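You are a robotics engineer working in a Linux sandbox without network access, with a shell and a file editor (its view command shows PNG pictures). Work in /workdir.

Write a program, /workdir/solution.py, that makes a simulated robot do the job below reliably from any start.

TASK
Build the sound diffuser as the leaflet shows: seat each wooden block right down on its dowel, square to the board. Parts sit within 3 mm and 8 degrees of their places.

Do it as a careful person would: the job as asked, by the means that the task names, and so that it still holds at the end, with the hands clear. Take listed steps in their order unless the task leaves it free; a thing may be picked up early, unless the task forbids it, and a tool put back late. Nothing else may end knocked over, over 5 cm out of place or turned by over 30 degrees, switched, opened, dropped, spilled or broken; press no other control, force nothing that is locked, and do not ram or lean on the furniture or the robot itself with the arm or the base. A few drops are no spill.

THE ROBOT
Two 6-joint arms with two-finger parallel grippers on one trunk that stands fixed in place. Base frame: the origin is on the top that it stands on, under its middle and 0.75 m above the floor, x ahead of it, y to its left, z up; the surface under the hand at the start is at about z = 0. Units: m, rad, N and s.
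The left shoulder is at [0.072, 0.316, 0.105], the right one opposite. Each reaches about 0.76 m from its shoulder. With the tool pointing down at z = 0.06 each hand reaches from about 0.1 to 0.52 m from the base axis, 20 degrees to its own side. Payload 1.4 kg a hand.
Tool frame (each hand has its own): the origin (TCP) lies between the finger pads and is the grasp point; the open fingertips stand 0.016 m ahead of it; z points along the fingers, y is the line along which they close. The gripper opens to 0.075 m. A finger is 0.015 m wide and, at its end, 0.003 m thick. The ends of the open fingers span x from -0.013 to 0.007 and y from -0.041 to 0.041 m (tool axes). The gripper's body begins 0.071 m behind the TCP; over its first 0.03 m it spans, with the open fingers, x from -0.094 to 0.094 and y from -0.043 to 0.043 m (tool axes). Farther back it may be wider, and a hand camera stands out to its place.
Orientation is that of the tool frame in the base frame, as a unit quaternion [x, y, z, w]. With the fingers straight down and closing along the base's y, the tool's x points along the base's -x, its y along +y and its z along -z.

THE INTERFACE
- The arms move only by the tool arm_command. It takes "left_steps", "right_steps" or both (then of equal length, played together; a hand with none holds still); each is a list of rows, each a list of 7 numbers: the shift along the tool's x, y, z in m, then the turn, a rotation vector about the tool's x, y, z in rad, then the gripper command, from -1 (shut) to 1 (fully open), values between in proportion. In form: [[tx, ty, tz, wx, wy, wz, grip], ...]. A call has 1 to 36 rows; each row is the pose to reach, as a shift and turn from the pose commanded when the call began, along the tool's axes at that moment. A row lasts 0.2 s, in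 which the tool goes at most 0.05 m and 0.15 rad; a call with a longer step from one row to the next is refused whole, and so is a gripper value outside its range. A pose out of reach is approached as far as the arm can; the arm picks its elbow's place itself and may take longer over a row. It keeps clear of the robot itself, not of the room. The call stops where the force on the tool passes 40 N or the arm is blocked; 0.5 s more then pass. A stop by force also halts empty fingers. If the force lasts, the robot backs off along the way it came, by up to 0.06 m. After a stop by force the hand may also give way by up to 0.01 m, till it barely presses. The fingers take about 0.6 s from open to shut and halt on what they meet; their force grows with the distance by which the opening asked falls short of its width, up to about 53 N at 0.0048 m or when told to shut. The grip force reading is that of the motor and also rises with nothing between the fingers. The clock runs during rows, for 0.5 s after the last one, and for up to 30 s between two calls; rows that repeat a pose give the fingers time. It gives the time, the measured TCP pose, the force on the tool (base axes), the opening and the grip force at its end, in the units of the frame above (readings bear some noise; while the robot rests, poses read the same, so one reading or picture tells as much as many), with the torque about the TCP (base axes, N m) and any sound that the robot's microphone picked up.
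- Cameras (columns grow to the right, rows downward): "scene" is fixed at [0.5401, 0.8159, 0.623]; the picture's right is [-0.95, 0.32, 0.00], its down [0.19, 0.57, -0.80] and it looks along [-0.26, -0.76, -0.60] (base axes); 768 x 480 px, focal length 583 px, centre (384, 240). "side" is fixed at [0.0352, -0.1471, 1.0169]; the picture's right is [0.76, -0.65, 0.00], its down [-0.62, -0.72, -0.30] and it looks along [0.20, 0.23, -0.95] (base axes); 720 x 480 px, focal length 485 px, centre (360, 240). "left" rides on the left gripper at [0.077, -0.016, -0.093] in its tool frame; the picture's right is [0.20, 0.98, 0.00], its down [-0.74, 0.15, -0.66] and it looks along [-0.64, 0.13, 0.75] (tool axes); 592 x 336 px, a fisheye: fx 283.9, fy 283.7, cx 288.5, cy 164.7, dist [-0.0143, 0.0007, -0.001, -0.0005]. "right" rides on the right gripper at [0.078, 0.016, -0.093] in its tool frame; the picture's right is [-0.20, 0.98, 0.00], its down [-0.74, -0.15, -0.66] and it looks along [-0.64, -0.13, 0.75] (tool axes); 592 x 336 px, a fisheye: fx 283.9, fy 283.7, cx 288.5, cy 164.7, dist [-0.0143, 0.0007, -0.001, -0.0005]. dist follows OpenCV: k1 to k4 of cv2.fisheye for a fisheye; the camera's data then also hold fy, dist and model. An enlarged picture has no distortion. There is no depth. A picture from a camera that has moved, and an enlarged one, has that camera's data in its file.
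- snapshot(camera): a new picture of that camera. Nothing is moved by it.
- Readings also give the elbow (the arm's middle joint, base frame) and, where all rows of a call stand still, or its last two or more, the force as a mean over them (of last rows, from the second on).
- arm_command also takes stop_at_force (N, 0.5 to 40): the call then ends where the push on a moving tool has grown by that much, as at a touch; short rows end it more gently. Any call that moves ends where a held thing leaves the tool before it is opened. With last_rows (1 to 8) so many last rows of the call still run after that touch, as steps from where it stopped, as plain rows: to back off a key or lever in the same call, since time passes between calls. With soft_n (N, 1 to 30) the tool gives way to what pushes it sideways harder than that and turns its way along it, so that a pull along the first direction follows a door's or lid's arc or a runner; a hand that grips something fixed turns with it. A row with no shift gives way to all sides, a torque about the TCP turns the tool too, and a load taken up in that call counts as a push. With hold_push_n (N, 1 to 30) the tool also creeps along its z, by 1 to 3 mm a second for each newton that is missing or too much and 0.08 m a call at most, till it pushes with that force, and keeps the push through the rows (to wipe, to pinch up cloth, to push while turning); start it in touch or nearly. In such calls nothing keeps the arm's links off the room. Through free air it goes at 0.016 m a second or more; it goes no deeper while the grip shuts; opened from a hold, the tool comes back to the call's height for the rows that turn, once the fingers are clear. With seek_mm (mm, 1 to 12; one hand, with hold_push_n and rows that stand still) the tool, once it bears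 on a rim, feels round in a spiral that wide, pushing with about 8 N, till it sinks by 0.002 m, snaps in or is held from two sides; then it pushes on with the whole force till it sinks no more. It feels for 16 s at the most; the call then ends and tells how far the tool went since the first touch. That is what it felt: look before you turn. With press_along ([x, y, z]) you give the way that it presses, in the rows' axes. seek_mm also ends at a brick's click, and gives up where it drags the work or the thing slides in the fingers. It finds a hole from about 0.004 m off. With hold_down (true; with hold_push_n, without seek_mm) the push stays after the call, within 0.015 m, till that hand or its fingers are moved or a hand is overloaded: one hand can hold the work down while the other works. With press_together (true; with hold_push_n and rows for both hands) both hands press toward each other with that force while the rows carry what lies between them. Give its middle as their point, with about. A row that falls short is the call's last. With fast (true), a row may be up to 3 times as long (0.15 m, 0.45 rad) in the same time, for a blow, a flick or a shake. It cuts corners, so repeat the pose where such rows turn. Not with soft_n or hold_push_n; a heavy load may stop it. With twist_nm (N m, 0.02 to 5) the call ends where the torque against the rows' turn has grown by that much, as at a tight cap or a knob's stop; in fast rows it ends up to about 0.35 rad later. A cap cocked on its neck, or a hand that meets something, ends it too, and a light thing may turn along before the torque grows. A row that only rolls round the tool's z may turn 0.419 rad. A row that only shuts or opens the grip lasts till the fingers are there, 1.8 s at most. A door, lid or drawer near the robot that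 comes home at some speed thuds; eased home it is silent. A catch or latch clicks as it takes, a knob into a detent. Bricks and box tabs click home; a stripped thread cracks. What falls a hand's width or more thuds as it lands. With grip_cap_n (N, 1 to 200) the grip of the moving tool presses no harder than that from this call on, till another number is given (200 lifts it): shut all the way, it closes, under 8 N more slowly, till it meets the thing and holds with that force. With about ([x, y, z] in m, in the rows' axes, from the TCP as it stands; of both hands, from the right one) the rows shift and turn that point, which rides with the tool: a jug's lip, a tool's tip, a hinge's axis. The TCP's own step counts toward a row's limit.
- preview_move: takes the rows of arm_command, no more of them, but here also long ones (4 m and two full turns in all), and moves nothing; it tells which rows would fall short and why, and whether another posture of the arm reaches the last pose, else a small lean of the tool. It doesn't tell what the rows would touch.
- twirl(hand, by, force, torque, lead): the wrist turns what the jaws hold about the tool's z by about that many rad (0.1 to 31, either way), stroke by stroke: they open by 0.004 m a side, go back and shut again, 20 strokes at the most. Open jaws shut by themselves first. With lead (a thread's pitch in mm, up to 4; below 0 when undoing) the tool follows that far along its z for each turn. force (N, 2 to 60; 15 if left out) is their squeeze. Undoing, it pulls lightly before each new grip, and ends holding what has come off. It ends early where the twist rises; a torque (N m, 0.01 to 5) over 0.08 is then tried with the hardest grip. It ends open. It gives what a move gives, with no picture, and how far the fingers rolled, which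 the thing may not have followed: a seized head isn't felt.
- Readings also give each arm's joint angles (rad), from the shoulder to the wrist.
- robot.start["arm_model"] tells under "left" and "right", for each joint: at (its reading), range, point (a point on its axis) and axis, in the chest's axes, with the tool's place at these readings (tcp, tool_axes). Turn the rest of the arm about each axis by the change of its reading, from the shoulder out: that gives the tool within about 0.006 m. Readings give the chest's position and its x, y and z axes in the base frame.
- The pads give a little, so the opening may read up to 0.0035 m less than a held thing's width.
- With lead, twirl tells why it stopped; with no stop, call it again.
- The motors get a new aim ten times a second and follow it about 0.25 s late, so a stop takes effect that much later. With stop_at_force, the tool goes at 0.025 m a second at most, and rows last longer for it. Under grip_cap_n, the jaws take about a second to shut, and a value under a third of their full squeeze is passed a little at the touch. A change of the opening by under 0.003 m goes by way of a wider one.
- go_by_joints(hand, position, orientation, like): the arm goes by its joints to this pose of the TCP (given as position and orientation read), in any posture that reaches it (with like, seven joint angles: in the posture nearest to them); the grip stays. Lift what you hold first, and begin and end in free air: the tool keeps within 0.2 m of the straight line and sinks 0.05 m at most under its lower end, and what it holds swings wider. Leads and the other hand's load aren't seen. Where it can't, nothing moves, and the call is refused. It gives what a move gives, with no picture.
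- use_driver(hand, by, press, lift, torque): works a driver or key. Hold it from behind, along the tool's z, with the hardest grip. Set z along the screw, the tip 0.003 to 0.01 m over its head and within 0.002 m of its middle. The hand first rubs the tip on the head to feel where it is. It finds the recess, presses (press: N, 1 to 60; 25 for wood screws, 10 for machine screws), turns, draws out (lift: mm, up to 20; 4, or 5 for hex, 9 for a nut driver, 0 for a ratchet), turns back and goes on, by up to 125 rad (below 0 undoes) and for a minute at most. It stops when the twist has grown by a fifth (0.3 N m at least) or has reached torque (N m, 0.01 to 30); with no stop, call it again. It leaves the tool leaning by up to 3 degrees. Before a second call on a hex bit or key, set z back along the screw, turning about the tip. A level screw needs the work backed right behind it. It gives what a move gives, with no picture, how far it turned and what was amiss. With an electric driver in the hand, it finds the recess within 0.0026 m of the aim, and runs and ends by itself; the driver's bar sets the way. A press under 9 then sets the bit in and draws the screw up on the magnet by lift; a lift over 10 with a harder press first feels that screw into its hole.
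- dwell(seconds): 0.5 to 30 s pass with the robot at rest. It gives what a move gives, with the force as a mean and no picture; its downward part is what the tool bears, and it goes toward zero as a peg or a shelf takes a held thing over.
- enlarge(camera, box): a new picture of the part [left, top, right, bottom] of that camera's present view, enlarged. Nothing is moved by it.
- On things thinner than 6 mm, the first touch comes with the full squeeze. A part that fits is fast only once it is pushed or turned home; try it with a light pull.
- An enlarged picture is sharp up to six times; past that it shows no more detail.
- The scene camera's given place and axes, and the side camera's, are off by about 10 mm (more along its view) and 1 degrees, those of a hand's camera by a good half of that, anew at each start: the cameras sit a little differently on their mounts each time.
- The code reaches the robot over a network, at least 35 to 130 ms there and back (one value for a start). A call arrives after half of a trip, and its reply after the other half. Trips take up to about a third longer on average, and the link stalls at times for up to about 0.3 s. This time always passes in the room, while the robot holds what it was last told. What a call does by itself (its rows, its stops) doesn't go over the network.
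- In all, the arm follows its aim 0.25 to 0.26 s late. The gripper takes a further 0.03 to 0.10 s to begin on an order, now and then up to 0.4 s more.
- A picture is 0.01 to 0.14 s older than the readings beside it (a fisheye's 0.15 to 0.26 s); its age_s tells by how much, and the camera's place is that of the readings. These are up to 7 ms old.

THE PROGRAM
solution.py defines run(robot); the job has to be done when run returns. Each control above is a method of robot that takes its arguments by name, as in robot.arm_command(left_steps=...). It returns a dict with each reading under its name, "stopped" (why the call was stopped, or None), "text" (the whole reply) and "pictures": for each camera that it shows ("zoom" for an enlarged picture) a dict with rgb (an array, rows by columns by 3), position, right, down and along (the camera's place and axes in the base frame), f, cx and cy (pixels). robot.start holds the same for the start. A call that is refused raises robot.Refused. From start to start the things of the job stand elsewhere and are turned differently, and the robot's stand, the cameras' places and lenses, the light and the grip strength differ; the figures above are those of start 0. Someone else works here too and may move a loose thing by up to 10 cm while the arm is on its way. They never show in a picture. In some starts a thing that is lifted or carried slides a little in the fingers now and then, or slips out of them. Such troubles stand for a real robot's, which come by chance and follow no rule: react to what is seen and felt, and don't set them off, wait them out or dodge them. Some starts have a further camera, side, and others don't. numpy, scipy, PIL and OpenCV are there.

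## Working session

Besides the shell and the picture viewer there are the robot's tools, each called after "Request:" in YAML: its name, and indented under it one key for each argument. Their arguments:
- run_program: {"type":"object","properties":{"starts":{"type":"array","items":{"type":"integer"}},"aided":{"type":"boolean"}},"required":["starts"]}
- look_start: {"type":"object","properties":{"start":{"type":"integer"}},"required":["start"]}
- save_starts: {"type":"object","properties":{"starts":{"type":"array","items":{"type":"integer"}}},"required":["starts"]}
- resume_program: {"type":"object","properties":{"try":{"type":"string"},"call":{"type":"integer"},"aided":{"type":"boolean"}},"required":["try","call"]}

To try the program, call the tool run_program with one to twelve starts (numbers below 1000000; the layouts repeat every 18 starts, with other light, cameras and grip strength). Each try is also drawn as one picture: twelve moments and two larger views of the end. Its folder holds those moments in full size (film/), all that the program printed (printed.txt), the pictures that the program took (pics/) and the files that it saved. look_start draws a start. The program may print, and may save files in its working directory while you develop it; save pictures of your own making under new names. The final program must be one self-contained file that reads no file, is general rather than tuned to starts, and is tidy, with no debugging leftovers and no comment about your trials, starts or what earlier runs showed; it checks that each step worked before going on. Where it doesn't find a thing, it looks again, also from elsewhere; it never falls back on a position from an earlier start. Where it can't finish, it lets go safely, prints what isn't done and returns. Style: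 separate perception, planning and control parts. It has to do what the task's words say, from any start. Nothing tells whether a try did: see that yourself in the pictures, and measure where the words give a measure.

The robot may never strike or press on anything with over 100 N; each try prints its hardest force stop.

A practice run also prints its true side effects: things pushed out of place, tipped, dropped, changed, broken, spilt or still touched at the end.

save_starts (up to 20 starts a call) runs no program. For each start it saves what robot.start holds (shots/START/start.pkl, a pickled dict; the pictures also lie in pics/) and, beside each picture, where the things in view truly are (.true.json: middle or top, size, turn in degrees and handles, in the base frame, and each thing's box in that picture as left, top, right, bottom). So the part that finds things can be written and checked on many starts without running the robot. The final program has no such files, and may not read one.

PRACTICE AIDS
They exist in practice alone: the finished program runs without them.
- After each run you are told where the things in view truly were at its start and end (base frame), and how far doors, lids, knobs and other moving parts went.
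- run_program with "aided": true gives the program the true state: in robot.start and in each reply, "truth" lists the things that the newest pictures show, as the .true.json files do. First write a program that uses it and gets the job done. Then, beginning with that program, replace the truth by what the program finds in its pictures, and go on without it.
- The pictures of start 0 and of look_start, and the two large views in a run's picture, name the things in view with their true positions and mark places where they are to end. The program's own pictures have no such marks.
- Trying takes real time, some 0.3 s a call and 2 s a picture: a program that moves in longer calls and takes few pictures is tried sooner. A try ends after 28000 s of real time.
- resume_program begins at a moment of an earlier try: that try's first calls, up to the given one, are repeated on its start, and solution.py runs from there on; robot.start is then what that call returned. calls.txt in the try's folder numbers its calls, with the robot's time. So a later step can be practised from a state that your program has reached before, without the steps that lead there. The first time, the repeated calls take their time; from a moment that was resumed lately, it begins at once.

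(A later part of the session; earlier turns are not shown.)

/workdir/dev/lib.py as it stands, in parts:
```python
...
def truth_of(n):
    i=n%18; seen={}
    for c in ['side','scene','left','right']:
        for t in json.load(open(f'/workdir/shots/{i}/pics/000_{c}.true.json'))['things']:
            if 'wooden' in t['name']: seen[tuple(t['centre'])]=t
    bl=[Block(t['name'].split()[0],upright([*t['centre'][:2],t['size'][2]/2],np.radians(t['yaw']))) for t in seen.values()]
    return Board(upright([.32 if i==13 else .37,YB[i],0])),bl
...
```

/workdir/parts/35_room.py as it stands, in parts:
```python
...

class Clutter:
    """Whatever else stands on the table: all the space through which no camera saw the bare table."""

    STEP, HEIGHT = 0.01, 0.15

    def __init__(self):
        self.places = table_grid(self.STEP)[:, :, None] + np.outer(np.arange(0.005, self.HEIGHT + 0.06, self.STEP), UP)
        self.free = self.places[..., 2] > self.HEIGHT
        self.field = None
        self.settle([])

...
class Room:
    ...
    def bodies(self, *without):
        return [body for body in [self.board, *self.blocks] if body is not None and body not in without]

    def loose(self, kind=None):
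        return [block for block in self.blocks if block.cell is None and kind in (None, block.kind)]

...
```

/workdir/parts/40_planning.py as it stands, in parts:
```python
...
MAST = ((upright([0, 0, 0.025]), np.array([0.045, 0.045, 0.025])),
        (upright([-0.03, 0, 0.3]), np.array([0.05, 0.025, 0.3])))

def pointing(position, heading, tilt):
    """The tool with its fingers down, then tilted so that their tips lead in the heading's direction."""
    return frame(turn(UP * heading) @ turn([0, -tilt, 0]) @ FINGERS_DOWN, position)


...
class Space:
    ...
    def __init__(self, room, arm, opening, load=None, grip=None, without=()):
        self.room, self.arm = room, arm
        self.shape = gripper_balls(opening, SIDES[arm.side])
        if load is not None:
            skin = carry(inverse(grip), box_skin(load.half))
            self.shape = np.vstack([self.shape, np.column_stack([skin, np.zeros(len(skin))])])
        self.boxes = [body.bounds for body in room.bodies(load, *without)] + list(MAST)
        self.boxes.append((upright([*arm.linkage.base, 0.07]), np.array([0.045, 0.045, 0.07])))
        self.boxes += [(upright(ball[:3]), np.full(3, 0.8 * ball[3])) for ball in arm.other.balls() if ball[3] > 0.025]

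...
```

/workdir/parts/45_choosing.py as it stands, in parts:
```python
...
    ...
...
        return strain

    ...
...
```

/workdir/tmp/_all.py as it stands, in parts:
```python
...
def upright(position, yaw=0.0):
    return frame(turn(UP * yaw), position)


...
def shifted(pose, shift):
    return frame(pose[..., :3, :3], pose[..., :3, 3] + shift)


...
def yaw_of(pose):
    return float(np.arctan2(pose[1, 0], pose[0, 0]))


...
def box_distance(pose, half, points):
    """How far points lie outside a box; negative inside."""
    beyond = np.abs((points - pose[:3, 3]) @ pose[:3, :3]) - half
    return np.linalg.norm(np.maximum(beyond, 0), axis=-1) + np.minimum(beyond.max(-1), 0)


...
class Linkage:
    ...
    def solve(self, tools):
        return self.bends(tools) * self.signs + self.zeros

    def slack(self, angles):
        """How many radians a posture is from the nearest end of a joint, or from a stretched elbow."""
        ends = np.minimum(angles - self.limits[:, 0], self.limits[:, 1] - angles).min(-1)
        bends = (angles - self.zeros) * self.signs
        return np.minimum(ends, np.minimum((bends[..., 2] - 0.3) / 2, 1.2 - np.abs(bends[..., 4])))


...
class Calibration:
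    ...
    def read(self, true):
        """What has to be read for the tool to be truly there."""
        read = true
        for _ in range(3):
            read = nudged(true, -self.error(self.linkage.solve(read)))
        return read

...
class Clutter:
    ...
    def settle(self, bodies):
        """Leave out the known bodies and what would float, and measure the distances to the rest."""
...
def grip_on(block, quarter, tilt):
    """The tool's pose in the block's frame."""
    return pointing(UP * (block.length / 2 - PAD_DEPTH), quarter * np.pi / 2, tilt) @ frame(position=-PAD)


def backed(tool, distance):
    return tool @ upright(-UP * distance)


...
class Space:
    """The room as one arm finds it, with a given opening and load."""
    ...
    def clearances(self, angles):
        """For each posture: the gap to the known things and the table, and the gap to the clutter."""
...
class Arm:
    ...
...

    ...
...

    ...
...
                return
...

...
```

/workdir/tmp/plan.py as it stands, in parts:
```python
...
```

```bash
            if np.isinf(totals[0]):
                continue
            path = [0]
            while path[-1] != 1:
                path.append(previous[path[-1]])
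            untried = [(a, b) for a, b in zip(path, path[1:]) if not tried[a, b]]
            if not untried:
                return nodes[path]
            for a, b in untried:
                tried[a, b] = tried[b, a] = True
                costs[a, b] = costs[b, a] = lengths[a, b] + 0.05 + self.toll(nodes[a], nodes[b], lengths[a, b], least)
        return None


def high_postures(arm):
    """A spread of postures well above the table, on the arm's own side, with the camera looking down."""
    linkage = arm.linkage
    angles = np.random.default_rng(0).uniform(*(linkage.limits + [0.12, -0.12]).T, (60000, 6))
    tools = linkage.forward(angles)[0]
    x, y, z = tools[:, :3, 3].T
    out = np.linalg.norm(tools[:, :2, 3] - linkage.base, axis=1)
    return angles[(x > 0.14) & (x < 0.42) & (y * SIDES[arm.side] > 0) & (out > 0.16) & (out < 0.4) & (z > 0.18)
                  & (z < 0.33) & (tools[:, 2, 2] < -0.35) & ((tools @ arm.mount)[:, 2, 2] < -0.3)
                  & (linkage.slack(angles) > 0.1) & (np.abs(angles[:, 0]) < 1.7)]


def viewpoints(room, arm, points, count, need=None):
    """Postures from which the hand's camera together sees the points best, and what need is left."""
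    need = np.ones(len(points)) if need is None else need.copy()
    gap, clutter_gap = Space(room, arm, OPEN).clearances(arm.lookouts)
    angles = arm.lookouts[(gap > 0.035) & (clutter_gap > 0.03)]
    cameras = nudged(arm.linkage.forward(angles)[0], arm.calibration.error(angles)) @ arm.mount
    local = carry(inverse(cameras), points)
    distance = np.linalg.norm(local, axis=2)
    steep = (cameras[:, None, 2, 3] - points[:, 2]) / distance
    worth = arm.blank.shows(arm.blank.pixels(local), 20) * steep * np.minimum(0.33 / distance, 1)
    worth *= np.exp(-0.04 * np.linalg.norm(angles - arm.angles, axis=1))[:, None]
    chosen = []
    for _ in range(min(count, len(angles))):
        best = (worth @ need).argmax()
        chosen.append(angles[best])
        need *= 1 - 0.75 * worth[best]
        worth[np.linalg.norm(cameras[:, :3, 3] - cameras[best, :3, 3], axis=1) < 0.05] = 0
    return chosen, need
E
cat > parts/45_choosing.py <<'E'


# ======================================================================================
# Planning: which block goes where next, and in which hand
# ======================================================================================

DETOUR = 5.0  # the strain that is worth setting a block down and gripping it anew


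def gap_to(block, poses, others):
    """The gap between a block at each of these poses and the nearest of some other blocks."""
    points = carry(poses, box_skin(block.half))
    return np.min([box_distance(other.pose, other.half, points).min(1) for other in others]
                  + [np.ones(len(poses))], axis=0)


def way_in(room, block, cell):
    """Three shifts from a seat: a roomy gate, a stop beside the neighbours, and a stop right over it.

    The block comes down a little aside, away from its neighbours, as low as they let it.
    """
    seat = room.board.seat(cell, block.length)
    neighbours = [other for other in room.blocks if other is not block and norm(other.pose[:2, 3] - seat[:2, 3]) < 0.09]
    rises = np.arange(DOWEL_CLEAR, 0.13, 0.005)
    options = []
    for x, y in itertools.product((-1, 0, 1), repeat=2):
        aside = seat[:3, :3] @ [x, y, 0]
        near, far = (gap_to(block, shifted(seat, np.outer(rises, UP) + size * aside), neighbours) for size in (0.004, 0.012))
        stop = max(np.flatnonzero(near < 0.0045), default=-1) + 1
        roomy = [(k, 0.012) for k in range(stop + 3, len(rises)) if (far[stop:] > 0.0045).all() and far[k] > 0.011]
        roomy += [(k, 0.004) for k in range(stop + 3, len(rises)) if near[k] > 0.011]
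        if roomy:
            gate, size = min(roomy)
            options.append((3 * stop + gate + 0.1 * norm(aside), rises[gate] * UP + size * aside,
                            rises[stop] * UP + 0.004 * aside, rises[stop] * UP))
    return min(options, key=lambda option: option[0])[1:]


class Move:
    """One block taken by one hand and set down again, on a cell of the board or on the table."""

    def __init__(self, strain, arm, block, tilt, quarter, goal, cell=None):
        self.strain, self.arm, self.block, self.cell = strain, arm, block, cell
        self.key = (arm.side, block, tilt, quarter)
        self.grip = grip_on(block, quarter, TILTS[tilt])
        self.goal = goal


class Chooser:
    """Weighs grips for taking and for setting down. Strains come as arrays by tilt and quarter turn."""

    def __init__(self, room, arms):
        self.room, self.arms = room, arms
        self.barred = set()

    @staticmethod
    def tools(block, pose):
        return pose @ np.array([[grip_on(block, quarter, tilt) for quarter in range(4)] for tilt in TILTS])

    def at_table(self, arm, block, pose, without=()):
        tools = self.tools(block, pose)
        stops = [tools, backed(tools, HOVER / 2), backed(tools, HOVER), shifted(tools, UP * LIFT)]
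        strain = Space(self.room, arm, OPEN, without=(block, *without)).strain(np.array(stops)).max(0)
        return strain + 0.5 * ((TILTS[:, None] - 0.3) / 0.4) ** 2

    def taking(self, arm, block, without=()):
        strain = self.at_table(arm, block, block.pose, without)
        for side, barred, tilt, quarter in self.barred:
            if side == arm.side and barred is block:
                strain[tilt, quarter] = np.inf
        return strain

    def seating(self, arm, block, cell):
        tools = self.tools(block, self.room.board.seat(cell, block.length))
        stops = [tools, backed(tools, HOVER / 2)] + [shifted(tools, shift) for shift in way_in(self.room, block, cell)]
        strain = Space(self.room, arm, AJAR, without=(block,)).strain(np.array(stops), wanted=0.009).max(0)
        return strain + 0.5 * ((TILTS[:, None] - 0.3) / 0.4) ** 2

    @staticmethod
    def join(arm, block, taking, setting, goal, cell=None):
        """The least strained move with one tilt at both ends."""
        total = taking.min(1) + setting.min(1)
        tilt = total.argmin()
        quarter = taking[tilt].argmin()
        goal = goal @ upright(np.zeros(3), (setting[tilt].argmin() - quarter) * np.pi / 2)
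        return Move(total[tilt], arm, block, tilt, quarter, goal, cell)

    def next_move(self, kind):
        """A move that seats a block of this kind or gets one nearer to that; or None."""
        blocks = [block for block in self.room.loose(kind) if not block.lost]
        cells = [cell for cell in CELLS if PLAN[cell[0]][cell[1]] == kind and cell not in self.room.seated()]
        if not blocks:
            return None
        taking = {(arm, block): self.taking(arm, block) for arm in self.arms for block in blocks}
        seating = {(arm, cell): self.seating(arm, blocks[0], cell) for arm in self.arms for cell in cells}
        moves = {(block, cell): min((self.join(arm, block, taking[arm, block], seating[arm, cell],
                                               self.room.board.seat(cell, block.length), cell) for arm in self.arms),
                                    key=lambda move: move.strain) for block in blocks for cell in cells}
        pairs = min((list(zip(blocks, order)) for order in itertools.permutations(cells)),
                    key=lambda pairs: sum(min(moves[pair].strain, 2 * DETOUR) for pair in pairs))
        pairs.sort(key=lambda pair: (moves[pair].strain > DETOUR, pair[1][0]))
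        for block, cell in pairs:
            options = [moves[block, cell]]
            if options[0].strain > DETOUR:
                options += self.relays(block, taking, {arm: seating[arm, cell] for arm in self.arms})
            best = min(options, key=lambda move: move.strain)
            if np.isfinite(best.strain):
                return best
        return self.making_room(blocks)

    def spots(self, block, near, count):
        """Poses of the block on free parts of the table, a spread of those nearest to a place."""
        places = table_grid(0.02, (0.10, 0.46, -0.45, 0.55)).reshape(-1, 3) + UP * 0.02
        boxes = [body.bounds for body in self.room.bodies(block)] + list(MAST)
        gaps = np.min([box_distance(*box, places) for box in boxes] + [self.room.clutter.distance(places)], axis=0)
        worth = np.where(gaps > 0.045, 3 * np.minimum(gaps, 0.08) - np.linalg.norm(places[:, :2] - near, axis=1), -np.inf)
        found = []
        while len(found) < count and np.isfinite(worth.max()):
            place = places[worth.argmax()]
            worth[np.linalg.norm(places - place, axis=1) < 0.05] = -np.inf
            found += [upright([*place[:2], block.length / 2], yaw) for yaw in (0, np.pi / 4)]
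        return found

    def relays(self, block, taking, seating):
        """Moves to spots on the table from which a hand can then seat the block."""
        moves = []
        for spot in self.spots(block, np.array([0.24, 0.0]), 16):
            there = {arm: self.at_table(arm, block, spot) for arm in self.arms}
            onward = min((there[arm].min(1) + seating[arm].min(1)).min() for arm in self.arms)
            for arm in self.arms:
                moves.append(self.join(arm, block, taking[arm, block], there[arm], spot))
                moves[-1].strain += onward + 2.0
        return moves

    def making_room(self, blocks):
        """A move that takes a loose block out of the way of one that cannot be gripped; or None."""
        moves = []
        for block, other in itertools.product(blocks, self.room.loose()):
            if other is block or other.lost or norm(other.pose[:2, 3] - block.pose[:2, 3]) > 0.18:
                continue
            freed = min(self.taking(arm, block, (other,)).min() for arm in self.arms)
            if np.isinf(freed):
                continue
            for arm in self.arms:
                taking = self.taking(arm, other)
                for spot in self.spots(other, arm.linkage.base + [0.25, 0], 24) if np.isfinite(taking.min()) else []:
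                    if norm(spot[:2, 3] - block.pose[:2, 3]) > 0.16:
                        moves.append(self.join(arm, other, taking, self.at_table(arm, other, spot), spot))
                        moves[-1].strain += freed
        return min((move for move in moves if np.isfinite(move.strain)), key=lambda move: move.strain, default=None)
E
cat > parts/50_control.py <<'E'


# ======================================================================================
# Control: one arm with its gripper and camera
# ======================================================================================


class Setback(Exception):
    """A step did not work; the job takes stock and tries again."""


class Arm:
    """Moves one arm to poses in the room, as its calibration says that they must be read."""

    ROW_SHIFT, ROW_TURN, CALL_ROWS = 0.035, 0.12, 24

    def __init__(self, robot, side, readings):
        self.robot, self.side, self.readings = robot, side, readings
        self.linkage = Linkage(readings["arm_model"][side], frame_of(readings["chest axes"], readings["chest position"]))
        self.calibration = Calibration(self.linkage)
        self.first_picture = readings["pictures"][side]
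        self.mount = inverse(self.read) @ View(self.first_picture).given
        self.lookouts = high_postures(self)
        self.asked_opening = FULL_OPENING
        self.other = None
        self.held = self.grip = None

    @property
    def read(self):
        rotation = Rotation.from_quat(self.readings[self.side + "_orientation"]).as_matrix()
        return frame(rotation, self.readings[self.side + "_position"])

    @property
    def angles(self):
        return self.linkage.solve(self.read)

    @property
    def pose(self):
        return self.calibration.true(self.read)

    @property
    def opening(self):
        return self.readings[self.side + "_grip_width"]

    @property
    def blank(self):
        """A view of the hand's camera that only tells which parts of it the gripper leaves free."""
        return self.view_of(self.first_picture)

    def view_of(self, picture):
        view = View(picture)
        view.pose = self.pose @ self.mount
        Fingers(self.opening).mask_in(view, self.mount, 0.0015)
        return view

    def balls(self):
        """Balls in the room that cover the whole arm as it stands."""
        joints = self.linkage.forward(self.angles)[1]
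        gripper = gripper_balls(self.opening, SIDES[self.side])
        gripper[:, :3] = carry(self.pose, gripper[:, :3])
        foot = np.array([[*self.linkage.base, 0.03]])
        links = zip((foot, joints[:, 1], joints[:, 2]), (joints[:, 1], joints[:, 2], joints[:, 3]), (2, 6, 6))
        return np.vstack([gripper] + [balls_along(*link, 0.05)[0] for link in links])

    def play(self, poses, **options):
        """Send rows through these poses as they are to be read. Gives the reason of a stop, if any."""
        origin = self.read
        for first in range(0, len(poses), self.CALL_ROWS):
            steps = inverse(origin) @ poses[first:first + self.CALL_ROWS]
            grip = np.full(len(steps), 2 * self.asked_opening / FULL_OPENING - 1)
            rows = np.column_stack([steps[:, :3, 3], turn_of(steps), grip]).tolist()
            reply = self.robot.arm_command(**{self.side + "_steps": rows}, **options)
            self.readings.update(reply)
            if self.held is not None and self.opening < 0.7 * WIDTH:
                raise Setback(f"the {self.held.kind} block left the {self.side} hand")
            if reply["stopped"] or "out of reach" in reply["text"]:
                return reply["stopped"] or "out of reach"
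            origin = origin @ steps[-1]
        return None

    def follow(self, postures):
        """Go through postures in free air, easing into and out of each."""
        poses = []
        for start, end in zip(postures, postures[1:]):
            tools = self.linkage.forward(start + np.outer(np.linspace(0, 1, 21), end - start))[0]
            steps = twist_between(tools[:-1], tools[1:]).reshape(-1, 2, 3)
            count = int(1.6 * 20 * (np.linalg.norm(steps, axis=2) / [self.ROW_SHIFT, self.ROW_TURN]).max()) + 2
            shares = (1 - np.cos(np.linspace(0, np.pi, count + 1)[1:])) / 2
            poses += list(self.linkage.forward(start + np.outer(shares, end - start))[0])
        stopped = self.play(np.array(poses + poses[-1:] * 2))
        if stopped:
            raise Setback(f"the {self.side} arm was stopped on its way: {stopped}")

    def slide(self, goal, pace=0.012, **options):
        """Go straight to a pose, `pace` metres a row. Gives the reason of a stop, if any."""
        start = self.pose
        twist = twist_between(start, goal)
        count = int(max(norm(twist[:3]), 0.2 * norm(twist[3:])) / pace) + 1
        poses = self.calibration.read(between(start, goal, np.arange(1, count + 1) / count))
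        return self.play(np.concatenate([poses, poses[[-1, -1]]]), **options)

    def miss(self, goal, point):
        """How far a point of the tool's frame is from where the goal puts it, and by what angle."""
        pose = self.pose
        return norm(carry(pose, point) - carry(goal, point)), norm(twist_between(pose, goal)[3:])

    def settle(self, goal, within, point=PAD, tries=4):
        """Take out by the readings what the joints' friction left of the way."""
        for _ in range(tries):
            shift, angle = self.miss(goal, point)
            if shift < within and angle < 15 * within:
                return
            self.slide(goal)

    def set_opening(self, opening, rows=3):
        self.asked_opening = opening
        self.play(np.array([self.read] * rows))
E
cat > parts/60_job.py <<'E'


# ======================================================================================
# The job
# ======================================================================================


class Eyes:
    """Takes pictures, locates them in the room and learns from them."""

    def __init__(self, robot, room, arms):
        self.robot, self.room, self.arms = robot, room, arms
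        self.fixed = {name: picture for name, picture in robot.start["pictures"].items() if name not in SIDES}
        self.tones, self.corrections = {}, {}

    def hand_view(self, arm):
        view = arm.view_of(self.robot.snapshot(camera=arm.side)["pictures"][arm.side])
        view.mask_balls(arm.other.balls(), 0.015)
        return view

    def fixed_view(self, name, points):
        """A picture from a fixed camera, enlarged to some points; or None if it does not see them."""
        whole = View(self.fixed[name])
        pixels = whole.project(points)
        pixels = pixels[whole.shows(pixels)]
        if len(pixels) < 2:
            return None
        zoom = np.clip((whole.size / (np.ptp(pixels, axis=0) + 30)).min(), 1, 6)
        corner = np.clip((pixels.min(0) + pixels.max(0) - whole.size / zoom) / 2, 0, whole.size * (1 - 1 / zoom))
        box = np.r_[corner, corner + whole.size / zoom].astype(int).tolist()
        view = View(self.robot.enlarge(camera=name, box=box)["pictures"]["zoom"])
        view.pose = self.corrections.get(name, np.eye(4)) @ view.given
        for arm in self.arms:
            view.mask_balls(arm.balls(), 0.015)
        return view

    def locate_hand(self, arm, view, read, start=None):
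        """Locate a hand's view that was taken at this reading, and teach the arm's calibration."""
        before = arm.calibration.arrive(arm.linkage.solve(read))
        tool = arm.calibration.true(read)
        believed = tool @ arm.mount
        to_camera = lever(believed[:3, 3] - tool[:3, 3])
        view.pose = believed if start is None else start
        after = self.room.locate(view, to_camera @ before @ to_camera.T, believed)
        if after is None and start is None:
            align(view, self.room.bodies(), np.clip(3 * np.sqrt(np.diag(before)[3:].max()), 0.03, 0.12))
            after = self.room.locate(view, to_camera @ before @ to_camera.T, believed)
        if after is None:
            view.pose = believed
            return False
        back = np.linalg.inv(to_camera)
        arm.calibration.learn(before, back @ after @ back.T, twist_between(tool, view.pose @ inverse(arm.mount)))
        return True

    def measure_load(self, arm, view):
        """Fit the held block in a view of its hand, which tells the grip, and mask it. True if it is seen."""
        block, tool = arm.held, view.pose @ inverse(arm.mount)
        axes = block_diag(tool[:3, :3], tool[:3, :3])
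        block.pose = tool @ inverse(arm.grip)
        edges = fit(view, [block], {block: axes @ doubt([0.003, 0.001, 0.003], [0.7, 3, 0.7]) @ axes.T},
                    self.room.bodies(), (14, 8, 4, 2.5))
        count, share = edges.support()
        seen = count > 20 and share > 0.55
        if seen:
            arm.grip = inverse(block.pose) @ tool
        view.mask(carry(inverse(arm.mount) @ inverse(arm.grip), box_corners(block.half)), 4)
        return seen

    def look(self, arm):
        """One picture from a hand: its load, its own place and the blocks in sight are brought up to date."""
        view = self.hand_view(arm)
        classify(view, self.tones[arm.side])
        if arm.held is not None:
            self.measure_load(arm, view)
        located = self.locate_hand(arm, view, arm.read)
        self.room.review(view)
        return view if located else None

    def glance(self, points):
        """Check the blocks round some points with the fixed cameras."""
        for name in self.corrections:
            view = self.fixed_view(name, points)
            if view is not None:
                classify(view, self.tones[name])
                self.room.locate(view, doubt(0.002, 0.15), reaches=(5, 2.5))
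                self.room.review(view)

    def take_in(self, fixed_views, hand_views):
        """Build the room from the survey: lists of (camera, view) and of (arm, reading, view)."""
        named = fixed_views + [(arm.side, view) for arm, _, view in hand_views]
        for name in {name for name, _ in named}:
            self.tones[name] = table_tone([view for camera, view in named if camera == name])
        for name, view in named:
            classify(view, self.tones[name])
        boards = {view: find_board(view) for _, view in named}
        boards = {view: pose for view, pose in boards.items() if pose is not None}
        if not boards:
            return False
        if self.room.board is None:
            x, y, yaw = np.median([[*pose[:2, 3], yaw_of(pose)] for pose in boards.values()], axis=0)
            self.room.board = Board(upright([x, y, 0], yaw))
        starts = {view: self.room.board.pose @ inverse(pose) @ view.given for view, pose in boards.items()}
        located = []
        for arm, read, view in sorted(hand_views, key=lambda entry: entry[2] not in starts):
            if self.locate_hand(arm, view, read, starts.get(view)) or any(
                    other is arm and seen in starts for other, _, seen in hand_views):
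                located.append(view)
        for name, view in sorted(fixed_views, key=lambda entry: entry[1] not in starts):
            believed = self.corrections.get(name, np.eye(4)) @ view.given
            view.pose = starts.get(view, believed)
            if view in starts and self.room.locate(view, doubt(0.015, 1.5), believed) is not None:
                self.corrections[name] = view.pose @ inverse(view.given)
            if name in self.corrections:
                located.append(view)
        self.room.collect(sorted(located, key=lambda view: view.fisheye is not None))
        for name, view in fixed_views:
            if name in self.corrections:
                self.corrections[name] = view.pose @ inverse(view.given)
        for arm, read, view in hand_views:
            self.locate_hand(arm, view, read, view.pose)
        return True


class Job:
    def __init__(self, robot):
        readings = dict(robot.start)
        self.arms = [Arm(robot, side, readings) for side in SIDES]
        self.arms[0].other, self.arms[1].other = self.arms[::-1]
        self.room = Room()
        self.eyes = Eyes(robot, self.room, self.arms)
        self.chooser = Chooser(self.room, self.arms)

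    # ---- Getting about

    def space(self, arm):
        return Space(self.room, arm, max(arm.opening, arm.asked_opening), arm.held, arm.grip)

    def go(self, arm, posture):
        route = self.space(arm).route(arm.angles, posture)
        if route is None:
            raise Setback(f"no free way for the {arm.side} arm")
        arm.follow(route)

    def go_to(self, arm, tool):
        self.go(arm, arm.linkage.solve(arm.calibration.read(tool)))

    def park(self, arm):
        heading = 0.9 * SIDES[arm.side]
        rest = arm.linkage.solve(pointing([*arm.linkage.base + 0.2 * np.array([np.cos(heading), np.sin(heading)]), 0.25],
                                          heading, 0.6))
        if norm(arm.angles - rest) > 0.1:
            self.go(arm, rest)

    # ---- Looking round

    def survey(self):
        for arm in self.arms:
            arm.asked_opening = OPEN
            outward = unit(np.r_[arm.read[:2, 3] - arm.linkage.base, 0])
            arm.slide(nudged(arm.pose, np.r_[UP * 0.07, np.cross(outward, UP) * 0.45]), pace=0.02)
            self.park(arm)
        area = table_grid(0.04, (0.06, 0.58, -0.42, 0.56)).reshape(-1, 3) + UP * 0.03
        fixed_views = [(name, self.eyes.fixed_view(name, part)) for name in self.eyes.fixed
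                       for part in (area, area[area[:, 1] > -0.08], area[area[:, 1] < 0.22])]
        hand_views = []
        for arm in self.arms:
            mine = area[area[:, 1] * SIDES[arm.side] > -0.25]
            taken = []
            for posture in sorted(viewpoints(self.room, arm, mine, 5)[0], key=lambda angles: angles[5]):
                self.go(arm, posture)
                taken.append((arm.read, self.eyes.hand_view(arm).picture))
            mount = find_mount([picture for _, picture in taken], arm.mount, arm.opening)
            if mount is None:
                raise Setback(f"the {arm.side} camera does not show its fingers")
            arm.mount = mount
            self.park(arm)
            hand_views += [(arm, read, arm.view_of(picture)) for read, picture in taken]
        self.eyes.take_in([(name, view) for name, view in fixed_views if view is not None], hand_views)

    # ---- Taking and setting down

    def take(self, move):
        arm, block = move.arm, move.block
        self.park(arm.other)
        planned = block.pose
        arm.asked_opening = OPEN
        self.go_to(arm, backed(planned @ move.grip, HOVER))
        for distance in (0.6 * HOVER, 0.0, None):
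            self.eyes.look(arm)
            twist = twist_between(planned, block.pose)
            if block.lost or norm(twist[:3]) > 0.015 or norm(twist[3:]) > 0.2:
                raise Setback(f"the {block.kind} block is not where it was")
            if distance is not None and arm.slide(backed(block.pose @ move.grip, distance), stop_at_force=15):
                raise Setback(f"the {arm.side} hand met something beside the {block.kind} block")
        arm.settle(block.pose @ move.grip, 0.001)
        arm.set_opening(0.0)
        if abs(arm.opening - WIDTH + 0.001) > 0.004:
            raise Setback(f"the {arm.side} hand did not get the {block.kind} block")
        self.room.blocks.remove(block)
        arm.held, arm.grip = block, inverse(block.pose) @ arm.pose
        self.eyes.look(arm)
        arm.slide(shifted(arm.pose, UP * LIFT))

    def line_up(self, arm, pose):
        """Bring the held block to a pose, looking after each correction."""
        for _ in range(4):
            foot = carry(inverse(arm.grip), -UP * arm.held.length / 2)
            arm.settle(pose @ arm.grip, 0.0004, foot)
            self.eyes.look(arm)
            shift, angle = arm.miss(pose @ arm.grip, carry(inverse(arm.grip), -UP * arm.held.length / 2))
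            if shift < 0.0007 and angle < 0.015:
                return

    def seat(self, move):
        arm, block, goal = move.arm, move.block, move.goal
        gate, beside, over = way_in(self.room, block, move.cell)
        self.go_to(arm, shifted(goal, gate) @ arm.grip)
        self.eyes.look(arm)
        arm.settle(shifted(goal, gate) @ arm.grip, 0.002)
        arm.slide(shifted(goal, beside) @ arm.grip, stop_at_force=15)
        self.eyes.look(arm)
        self.line_up(arm, shifted(goal, over))
        if over[2] > DOWEL_CLEAR + 0.001:
            arm.slide(shifted(goal, UP * DOWEL_CLEAR) @ arm.grip, pace=0.004, stop_at_force=15)
            self.line_up(arm, shifted(goal, UP * DOWEL_CLEAR))
        arm.slide(shifted(goal, -UP * 0.005) @ arm.grip, pace=0.002, stop_at_force=20)
        self.eyes.look(arm)
        self.let_go(arm, move.cell)

    def put_down(self, move):
        arm, goal = move.arm, move.goal
        self.go_to(arm, shifted(goal, UP * LIFT) @ arm.grip)
        self.eyes.look(arm)
        arm.slide(shifted(goal, UP * 0.004) @ arm.grip)
        arm.settle(shifted(goal, UP * 0.003) @ arm.grip, 0.001)
        arm.slide(shifted(goal, -UP * 0.002) @ arm.grip, pace=0.002, stop_at_force=8)
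        self.let_go(arm)

    def let_go(self, arm, cell=None):
        block = arm.held
        block.pose, block.cell = arm.pose @ inverse(arm.grip), cell
        block.doubt = doubt(0.0015, 2)
        if cell is None:
            block.pose, block.doubt = upright([*block.foot[:2], block.length / 2], yaw_of(block.pose)), STANDING
        arm.held = arm.grip = None
        self.room.blocks.append(block)
        arm.set_opening(AJAR)
        arm.slide(backed(arm.pose, 0.7 * HOVER))
        self.eyes.look(arm)

    def build(self):
        for kind in LENGTHS:
            for _ in range(10):
                if not self.room.loose(kind):
                    break
                move = self.chooser.next_move(kind)
                if move is None:
                    raise Setback("no move")
                self.take(move)
                if move.cell is None:
                    self.put_down(move)
                else:
                    self.seat(move)


def run(robot):
    job = Job(robot)
    job.survey()
    job.build()
    for arm in job.arms:
        job.park(arm)
E
python3 - <<'E'
p='/workdir/parts/20_edges.py'; s=open(p).read()
s=s.replace('''    def __init__(self, kind, pose):
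        self.kind, self.pose = kind, pose
        self.length = LENGTHS[kind]
        self.half = np.array([WIDTH, WIDTH, self.length]) / 2
        self.cell = None
''','''    surround = 0.022  # the table this near is taken to be bare

    def __init__(self, kind, pose):
        self.kind, self.pose = kind, pose
        self.length = LENGTHS[kind]
        self.half = np.array([WIDTH, WIDTH, self.length]) / 2
        self.doubt = doubt([0.004, 0.004, 1e-5], [1e-3, 1e-3, 5])
        self.cell, self.lost = None, False

    @property
    def bounds(self):
        return self.pose, self.half

    @property
    def skin(self):
        return carry(self.pose, box_skin(self.half))
''')
s=s.replace('''    def __init__(self, pose):
        self.pose = pose
        self.half = np.array([BOARD_SIDE, BOARD_SIDE, BOARD_TOP]) / 2
''','''    surround = 0.03

    def __init__(self, pose):
        self.pose = pose
        self.half = np.array([BOARD_SIDE, BOARD_SIDE, BOARD_TOP]) / 2

    @property
    def bounds(self):
        """A box round the board with its dowels."""
        return self.pose, np.r_[self.half[:2], DOWEL_TOP]
''')
s=s.replace('def fit(view, bodies, free, others=(), reaches=(8, 4, 2.5)):','def fit(view, bodies, free, others=(), reaches=(8, 4, 2.5), believed=None):')
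s=s.replace('''    `free` maps each such thing to the covariance of what is believed about its pose. Returns the
    edges at the end, with `doubts`, the covariance that remains for each free thing.
''','''    `free` maps each such thing to the covariance about its present pose, or for the view about the
    `believed` one. Returns the edges at the end, with `doubts`, the covariances that remain.
''')
s=s.replace("believed = np.array([thing.pose for thing in things])","believed = np.array([believed if thing is view and believed is not None else thing.pose for thing in things])")
open(p,'w').write(s)
p='/workdir/parts/35_room.py'; s=open(p).read()
s=s.replace("believed={view: believed}","believed=believed")
s=s.replace("box_distance(body.pose, body.half, self.places[:, :, 1])","box_distance(*body.bounds, self.places[:, :, 1])")
open(p,'w').write(s)
p='/workdir/parts/30_finding.py'; s=open(p).read()
s=s.replace('''"""The board's pose by this view's own camera data, and how sure that is; or None."""''','''"""The board's pose by this view's own camera data; or None."""''')
s=s.replace("                return board.pose, share * count / edges.total[0]","                return board.pose")
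s=s.replace('''    places = table_grid(0.006, (0.15, 0.58, -0.42, 0.45)).reshape(-1, 1, 3)
''','''    view.pose = view.given.copy()
    places = table_grid(0.006, (0.15, 0.58, -0.42, 0.45)).reshape(-1, 1, 3)
''')
s=s.replace('''        if in_sight > 0.55 and share > 0.7 and colour > 0.5 and not any(overlap(block, body) for body in others):
''','''        if (in_sight > 0.55 and share > 0.7 and colour > 0.5 and table_round(view, block, others) > 0.3
                and not any(overlap(block, body) for body in others)):
''')
s=s.replace('''def find_blocks(''','''def table_round(view, block, others):
    """How much of what shows round a block is the table or the board."""
    ways = np.linspace(0, 2 * np.pi, 24, endpoint=False)
    radius = norm((np.abs(block.pose[:3, :3]) @ block.half)[:2]) + 0.005
    points = block.pose[:3, 3] * [1, 1, 0] + radius * np.column_stack([np.cos(ways), np.sin(ways), 0 * ways])
    clear = view.shows(view.project(points))
    for body in [block, *others]:
        clear &= ~body.hides(view.eye, points)
    return float(likelihood(view, "table", points)[clear].mean()) if clear.sum() > 3 else 1.0


def find_blocks(''')
s=s.replace('"""How much of what shows round a block is the table or the board."""','"""How much of what shows round a block is the table."""')
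s=s.replace("return box_distance(body.pose, body.half, carry(block.pose, box_skin(block.half * 0.8))).min() < 0","return box_distance(*body.bounds, carry(block.pose, box_skin(block.half * 0.8))).min() < 0")
open(p,'w').write(s)
E
cat > tmp/plan.py <<'E'
import sys; sys.path.insert(0,'/workdir/dev')
from lib import *
class R: pass
def setpose(arm,tool):
    arm.readings[arm.side+'_position']=tool[:3,3]; arm.readings[arm.side+'_orientation']=Rotation.from_matrix(tool[:3,:3]).as_quat()
for n in map(int,sys.argv[1:]):
    r=R(); r.start=pickle.load(open(f'/workdir/shots/{n}/start.pkl','rb'))
    t0=time.time(); job=Job(r); room=job.room
    room.board,room.blocks=truth_of(n); room.clutter.free[:]=True
    yb=room.board.pose[1,3]; xb=room.board.pose[0,3]
    P=room.clutter.places
    for x,y,rad,h in ((.08,-.375,.03,.065),(.04,-.465,.03,.07),(-.09,-.465,.015,.03),(.03,-.58,.07,.13)):
        room.clutter.free[(np.hypot(P[...,0]-xb-x,P[...,1]-yb-y)<rad)&(P[...,2]<h)]=False
    room.clutter.free[(P[...,0]>xb+.14+.5*P[...,2])&(P[...,1]<yb+.15)&(P[...,2]<.15)]=False
    room.clutter.settle(room.bodies())
    def park(arm):
        h=.9*SIDES[arm.side]; setpose(arm,pointing([*arm.linkage.base+.2*np.array([np.cos(h),np.sin(h)]),.25],h,.6)); arm.readings[arm.side+'_grip_width']=OPEN; arm.asked_opening=OPEN
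    for a in job.arms: park(a)
    out=[]; worst=1
    for kind in LENGTHS:
        for _ in range(12):
            if not room.loose(kind): break
            m=job.chooser.next_move(kind)
            if m is None: out.append('NONE'); break
            a=m.arm; park(a.other); b=m.block
            def route(tool):
                global worst
                sp=job.space(a); q=sp.route(a.angles,a.linkage.solve(tool)); setpose(a,tool)
                if q is None: return 'X'
                qs=np.vstack([s+np.outer(np.linspace(0,1,20),e-s) for s,e in zip(q,q[1:])]); g=sp.clearances(qs)[0].min(); worst=min(worst,g)
                return str(len(q)-1)
            r1=route(backed(b.pose@m.grip,HOVER)); setpose(a,shifted(b.pose@m.grip,UP*LIFT))
            room.blocks.remove(b); a.held,a.grip=b,m.grip; a.readings[a.side+'_grip_width']=.04; a.asked_opening=0
            r2=route(shifted(m.goal,way_in(room,b,m.cell)[0] if m.cell else UP*LIFT)@m.grip)
            b.pose,b.cell=m.goal,m.cell; room.blocks.append(b); a.held=None; setpose(a,backed(b.pose@m.grip,.7*HOVER)); a.readings[a.side+'_grip_width']=AJAR; a.asked_opening=OPEN
            out.append(f"{a.side[0]}{np.degrees(TILTS[m.key[2]]):.0f}{'' if m.cell else 'R'}:{m.strain:.1f}/{r1}{r2}")
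    print(n,len(room.seated()),f'{time.time()-t0:.0f}s gap {worst*1000:.0f}',' '.join(out),len(job.arms[0].lookouts),flush=True)
E
python3 tmp/plan.py 0 1 2 3
```

```text
0 10 20s gap 9 l18R:0.0/11 l18R:0.0/22 l18R:0.0/21 l18R:0.0/11 l18R:0.0/11 l18R:0.0/11 l18R:0.0/11 l18R:0.0/11 l18R:0.0/11 l18R:0.0/11 l18R:0.0/11 l18R:0.0/11 l18:0.0/12 l26:0.1/22 l18:0.0/23 l18:0.1/12 l10:0.1/12 l18:0.0/11 l18:0.0/13 l26:0.1/12 l18:0.3/22 l18:0.0/23 171
1 10 21s gap 8 l18R:0.0/11 l18R:0.0/13 l18R:0.0/11 l18R:0.0/11 l18R:0.0/11 l18R:0.0/11 l18R:0.0/11 l18R:0.0/11 l18R:0.0/11 l18R:0.0/11 l18R:0.0/11 l18R:0.0/11 l18:0.0/23 l26:1.6/22 r18:0.0/12 l18:0.1/12 l26:0.1/13 r47:2.0/12 r18:0.0/22 l41:1.5/12 r18:0.3/12 l26:0.5/12 171
2 10 22s gap 9 l18R:0.0/11 l18R:0.0/13 l18R:0.0/22 l18R:0.0/11 l18R:0.0/11 l18R:0.0/11 l18R:0.0/11 l18R:0.0/11 l18R:0.0/11 l18R:0.0/11 l18R:0.0/11 l18R:0.0/11 l18:0.0/23 l47:1.8/21 r18:0.0/13 l18:0.1/13 l26:0.1/13 r47:2.1/12 l18:0.0/13 l41:1.1/22 l26:0.1/22 r26:0.5/12 170
3 10 4s gap 10 l18R:0.0/12 NONE l18:0.1/12 l18:0.0/23 r18:0.0/12 l18:0.0/12 l18:0.0/13 l41:1.1/21 l18:0.0/22 l26:0.1/12 l34:1.2/22 l18:0.0/22 170
```

```bash
cd /workdir && python3 - <<'E'
p='/workdir/parts/20_edges.py'; s=open(p).read()
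s=s.replace('''    @property
    def bounds(self):
        return self.pose, self.half
''','''    @property
    def boxes(self):
        return [(self.pose, self.half)]
''')
s=s.replace('''    @property
    def bounds(self):
        """A box round the board with its dowels."""
        return self.pose, np.r_[self.half[:2], DOWEL_TOP]
''','''    @property
    def boxes(self):
        dowel = np.array([DOWEL_RADIUS, DOWEL_RADIUS, DOWEL_TOP])
        return [(self.pose, self.half * [1, 1, 2])] + [(self.pose @ upright([*xy, 0]), dowel) for xy in CELLS.values()]
''')
open(p,'w').write(s)
import re
p='/workdir/parts/35_room.py'; s=open(p).read()
s=s.replace("box_distance(*body.bounds, self.places","box_distance(*body.boxes[0], self.places")
s=s.replace('''    def loose(self''','''    def boxes(self, *without):
        return [box for body in self.bodies(*without) for box in body.boxes] + list(MAST)

    def loose(self''')
open(p,'w').write(s)
p='/workdir/parts/30_finding.py'; s=open(p).read()
s=s.replace("box_distance(*body.bounds,","box_distance(*body.boxes[0],")
open(p,'w').write(s)
p='/workdir/parts/40_planning.py'; s=open(p).read()
mast=s[s.index('MAST = '):s.index('\n\ndef pointing')]
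s=s.replace(mast,'')
s=s.replace("[body.bounds for body in room.bodies(load, *without)] + list(MAST)","room.boxes(load, *without)")
open(p,'w').write(s)
p='/workdir/parts/35_room.py'; s=open(p).read()
s=s.replace('''# ======================================================================================


class Clutter''','''# ======================================================================================

# The robot's own mast between the arms, as boxes: its foot and its pole.
'''+mast+'''

class Clutter''')
open(p,'w').write(s)
p='/workdir/parts/45_choosing.py'; s=open(p).read()
s=s.replace("boxes = [body.bounds for body in self.room.bodies(block)] + list(MAST)","boxes = self.room.boxes(block)")
s=s.replace("        return self.making_room(blocks)","        return self.making_room([block for block in blocks\n                                 if all(np.isinf(taking[arm, block].min()) for arm in self.arms)])")
open(p,'w').write(s)
E
(python3 tmp/plan.py 0 1 2 3 4 5 6 7 8 > tmp/p1.txt & python3 tmp/plan.py 9 10 11 12 13 14 15 16 17 > tmp/p2.txt; wait); cat tmp/p1.txt tmp/p2.txt
```

```text
0 12 3s gap 10 l18:0.1/12 l18:0.1/23 NONE l18:0.0/12 l18:0.0/22 r18:0.0/12 l18:0.1/12 l10:0.1/12 l18:0.0/11 l18:0.0/23 l26:0.1/12 l18:0.3/22 l18:0.0/23 171
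1 13 3s gap 12 l18:0.1/13 l18:0.1/11 r26:0.2/12 r26:0.1/13 r18:0.0/12 l18R:2.0/13 l18:0.0/11 l18:0.1/12 r26:0.1/12 r18:0.0/11 r34:0.5/23 l41:1.5/12 r18:0.3/12 l26:0.5/12 171
2 13 3s gap 9 r18:0.1/12 r18:0.1/11 r18:0.1/11 l41:1.8/13 r41:1.1/12 r18:0.0/22 l18:0.1/12 r26:0.1/12 r18:0.0/11 l34:0.8/13 l41:1.1/22 l26:0.1/22 r26:0.5/11 170
3 13 3s gap 8 r18:0.1/11 r26:0.2/21 r41:3.0/22 l26:0.5/12 l18:0.1/13 r18:0.0/12 l18:0.0/11 l18:0.0/12 l41:1.1/21 l18:0.0/23 l26:0.1/12 l34:1.2/22 l18:0.0/22 170
4 13 3s gap 11 l10:0.1/11 l18:0.1/22 l18R:0.1/11 l10:0.1/12 l18:0.0/12 l18:0.0/22 r18:0.0/12 l18:0.0/11 l18:0.0/12 l47:1.7/21 l18:0.0/23 l26:0.1/12 l34:0.9/22 l18:0.0/22 171
5 13 3s gap 2 l18:0.1/11 l0:1.9/22 l18:0.1/22 l18:0.0/12 l26:0.1/23 r18:0.0/12 l18:0.0/11 l18:0.0/12 l26:0.2/22 l18:0.0/23 l26:0.1/12 r47:2.1/12 l18:0.0/12 170
6 13 2s gap 12 l10:0.1/13 l18:0.1/11 l34:0.7/22 l18:0.0/12 l18:0.0/13 r18:0.0/12 l18:0.0/11 l18:0.0/12 l34:0.5/21 l18:0.0/22 l26:0.1/12 l41:1.5/21 l18:0.0/22 170
7 13 3s gap 11 l18:0.1/12 l18:0.1/22 l18:0.1/32 l18:0.0/12 l18:0.0/22 l18:0.0/11 l18:0.1/13 l18:0.0/12 l18:0.0/23 l18:0.0/23 l26:0.1/13 l18:0.3/23 l18:0.0/13 171
8 13 2s gap 11 l10:0.1/11 l18:0.1/12 l18:0.1/11 l26:0.5/12 l18:0.0/23 r18:0.0/11 l18:0.0/12 l18:0.0/12 l26:0.3/11 l18:0.0/23 l18:0.0/12 r47:2.1/12 l18:0.0/12 170
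9 13 3s gap 10 l18:0.1/22 l26:0.6/22 l18:0.1/11 l18:0.0/12 l18:0.0/11 r18:0.0/11 l18:0.0/11 l18:0.0/12 l18:0.0/12 l18:0.0/12 l26:0.8/13 l18:0.3/22 l41:1.1/23 171
10 13 3s gap 14 l18:0.1/11 l10:0.1/22 l10:0.1/11 l18:0.0/12 l18:0.0/23 r18:0.0/13 l18:0.0/11 l18:0.0/12 l34:0.5/22 l18:0.0/23 l26:0.1/13 r47:2.1/12 l18:0.0/12 171
11 13 3s gap 11 r47:2.3/12 r18:0.1/22 l26:0.5/12 l18:0.0/22 l10:0.1/13 r18:0.0/12 l18:0.0/12 l18:0.0/12 l34:0.6/23 l18:0.0/23 l26:0.1/12 l26:0.8/22 l18:0.0/22 171
12 13 3s gap 9 l18:0.1/12 l18:0.1/22 l18:0.1/11 l18:0.0/12 l18:0.0/23 r18:0.0/12 l18:0.0/11 l18:0.0/12 l34:0.7/22 l18:0.0/23 l34:0.5/13 l34:0.9/22 l18:0.0/22 172
13 13 3s gap 10 l18:0.1/12 l18:0.1/11 l26:1.0/22 l18:0.0/12 l18:0.0/13 r18:0.0/12 l18:0.0/11 l18:0.0/12 l47:1.7/22 l18:0.0/23 l26:0.1/12 l34:1.6/22 l18:0.1/23 172
14 13 3s gap 9 l10:0.4/12 l26:0.2/22 l18:0.1/32 l18:0.0/12 l18:0.0/33 r18:0.0/11 l18:0.0/11 l18:0.0/12 l26:0.4/23 l26:0.1/23 l26:0.1/12 r47:2.1/11 l18:0.0/12 171
15 13 3s gap 11 r18:0.1/13 r18:0.1/22 r10:0.1/22 r18:0.0/12 r18:0.0/23 r47:1.9/21 r26:0.1/11 r10:0.1/12 r18:0.0/23 r18:0.0/12 r41:2.5/13 r18:0.3/21 l34:1.2/12 171
16 13 3s gap 9 l10:0.1/11 l26:0.6/22 l10:0.2/23 l26:0.1/13 l18:0.0/23 r18:0.0/12 l18:0.0/11 l18:0.0/12 l18:0.0/12 l18:0.0/13 l26:0.1/13 l34:0.9/22 l18:0.0/22 171
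17 13 2s gap 10 l26:0.4/23 l18:0.1/11 r26:1.0/12 r26:0.1/22 l47:2.7/13 r18:0.0/11 l18:0.2/11 r26:0.1/13 r18:0.0/12 r34:0.5/13 l41:1.5/12 r18:0.3/11 l34:0.9/12 170
```

```bash
cd /workdir && cat > tmp/p0.py <<'E'
import sys; sys.argv=sys.argv[:1]
exec(open('/workdir/tmp/plan.py').read())
r=R(); r.start=pickle.load(open(f'/workdir/shots/0/start.pkl','rb'))
job=Job(r); room=job.room; room.board,room.blocks=truth_of(0); room.clutter.free[:]=True; room.clutter.free[0,0,0]=False; room.clutter.free[:3,:3,0]=False; room.clutter.settle([])
b=[b for b in room.blocks if b.kind=='short' and b.pose[1,3]>.35][0]; print(b.pose[:3,3],np.degrees(yaw_of(b.pose)))
room.blocks=[o for o in room.blocks if o.kind!='short' or o is b]
arm=job.arms[0]; sp=Space(room,arm,OPEN,without=(b,))
for t in (-30,-20,-10,0,10,18,26,34):
  for k in range(4):
    T=b.pose@grip_on(b,k,np.radians(t)); P=np.array([T,backed(T,HOVER),shifted(T,UP*LIFT)]); q=arm.linkage.solve(P)
    if arm.linkage.slack(q).min()>-.15: print(t,k,arm.linkage.slack(q),sp.clearances(q)[0]*1000,q[0],q[1])
E
python3 tmp/p0.py
```

```text
[0.15  0.382 0.015] -58.00000000000001
-30 0 [0.463 0.232 0.336] [11.513 13.367 14.574] [ 0.147 -0.159  2.591  1.067  1.961 -0.794] [ 0.256 -0.177  2.412  1.304  1.921 -0.685]
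-30 1 [0.315 0.116 0.21 ] [-7.308 15.939  6.95 ] [-0.648  0.221  2.221  1.221  1.615 -0.078] [-0.64   0.219  2.024  1.42   1.611 -0.071]
-30 2 [0.432 0.211 0.309] [11.559 34.005 23.802] [-1.442 -0.01   2.467  1.104  1.248  0.618] [-1.518 -0.027  2.286  1.325  1.28   0.546]
-20 0 [0.441 0.236 0.341] [ 8.621 18.936  8.621] [ 0.018 -0.343  2.614  1.067  1.862 -0.966] [ 0.112 -0.368  2.432  1.3    1.842 -0.87 ]
-20 1 [0.4   0.194 0.289] [ 0.004 29.494 19.947] [-0.658  0.037  2.316  1.136  1.605 -0.094] [-0.651  0.018  2.13   1.342  1.602 -0.087]
-20 2 [0.462 0.239 0.339] [11.444 29.595 22.088] [-1.351 -0.194  2.516  1.073  1.328  0.747] [-1.417 -0.221  2.335  1.297  1.345  0.682]
-10 0 [0.431 0.234 0.339] [1.183 8.135 1.183] [-0.159 -0.489  2.623  1.076  1.731 -1.166] [-0.099 -0.521  2.438  1.302  1.727 -1.105]
-10 1 [0.477 0.263 0.362] [-13.179  36.172  11.821] [-0.672 -0.157  2.414  1.059  1.59  -0.112] [-0.667 -0.193  2.235  1.273  1.59  -0.107]
-10 2 [0.479 0.256 0.358] [ 8.964 23.152  8.964] [-1.226 -0.362  2.556  1.057  1.434  0.896] [-1.269 -0.398  2.374  1.28   1.439  0.853]
0 0 [0.435 0.22  0.324] [-1.432 -0.172 -1.432] [-0.383 -0.576  2.619  1.098  1.571 -1.396] [-0.383 -0.607  2.432  1.316  1.571 -1.396]
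0 1 [0.543 0.318 0.426] [-26.998  23.002  -1.998] [-0.692 -0.363  2.511  0.993  1.571 -0.134] [-0.692 -0.415  2.338  1.218  1.571 -0.134]
0 2 [0.469 0.258 0.364] [0.951 6.154 0.951] [-1.055 -0.5    2.586  1.056  1.571  1.074] [-1.055 -0.54   2.403  1.278  1.571  1.074]
10 0 [0.399 0.181 0.288] [0.904 2.07  1.065] [-0.638 -0.584  2.603  1.136  1.397 -1.651] [-0.709 -0.6    2.413  1.355  1.398 -1.724]
10 1 [0.447 0.354 0.478] [-44.432   4.808 -19.432] [-0.723 -0.583  2.607  0.945  1.542 -0.162] [-0.734 -0.649  2.436  1.182  1.54  -0.173]
10 2 [0.45  0.235 0.349] [-1.286  1.055 -1.286] [-0.836 -0.586  2.604  1.075  1.738  1.289] [-0.768 -0.616  2.42   1.301  1.741  1.358]
18 0 [0.195 0.076 0.195] [-1.408  5.604 -1.408] [-0.838 -0.531  2.582  1.181  1.269 -1.864] [-0.953 -0.528  2.39   1.403  1.281 -1.983]
18 1 [0.374 0.364 0.472] [-60.63  -13.076 -35.63 ] [-0.76  -0.772  2.68   0.925  1.509 -0.192] [-0.793 -0.845  2.509  1.172  1.499 -0.223]
18 2 [0.429 0.192 0.318] [0.779 1.88  0.912] [-0.636 -0.6    2.61   1.107  1.884  1.49 ] [-0.507 -0.609  2.424  1.344  1.884  1.625]
26 1 [0.306 0.351 0.407] [-58.172 -33.546 -53.488] [-0.818 -0.973  2.748  0.926  1.458 -0.234] [-0.905 -1.047  2.573  1.185  1.421 -0.314]
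26 2 [0.347 0.132 0.267] [-0.761  5.245 -0.761] [-0.431 -0.558  2.607  1.155  2.021  1.713] [-0.256 -0.539  2.421  1.404  2.003  1.904]
34 1 [0.246 0.292 0.348] [-51.302 -27.592 -51.302] [-0.916 -1.187  2.809  0.956  1.374 -0.3  ] [-1.179 -1.23   2.625  1.244  1.24  -0.535]
34 2 [ 0.112 -0.107  0.112] [0.259 9.519 0.259] [-0.241 -0.463  2.597  1.215  2.131  1.948] [-0.046 -0.419  2.412  1.468  2.08   2.166]
```

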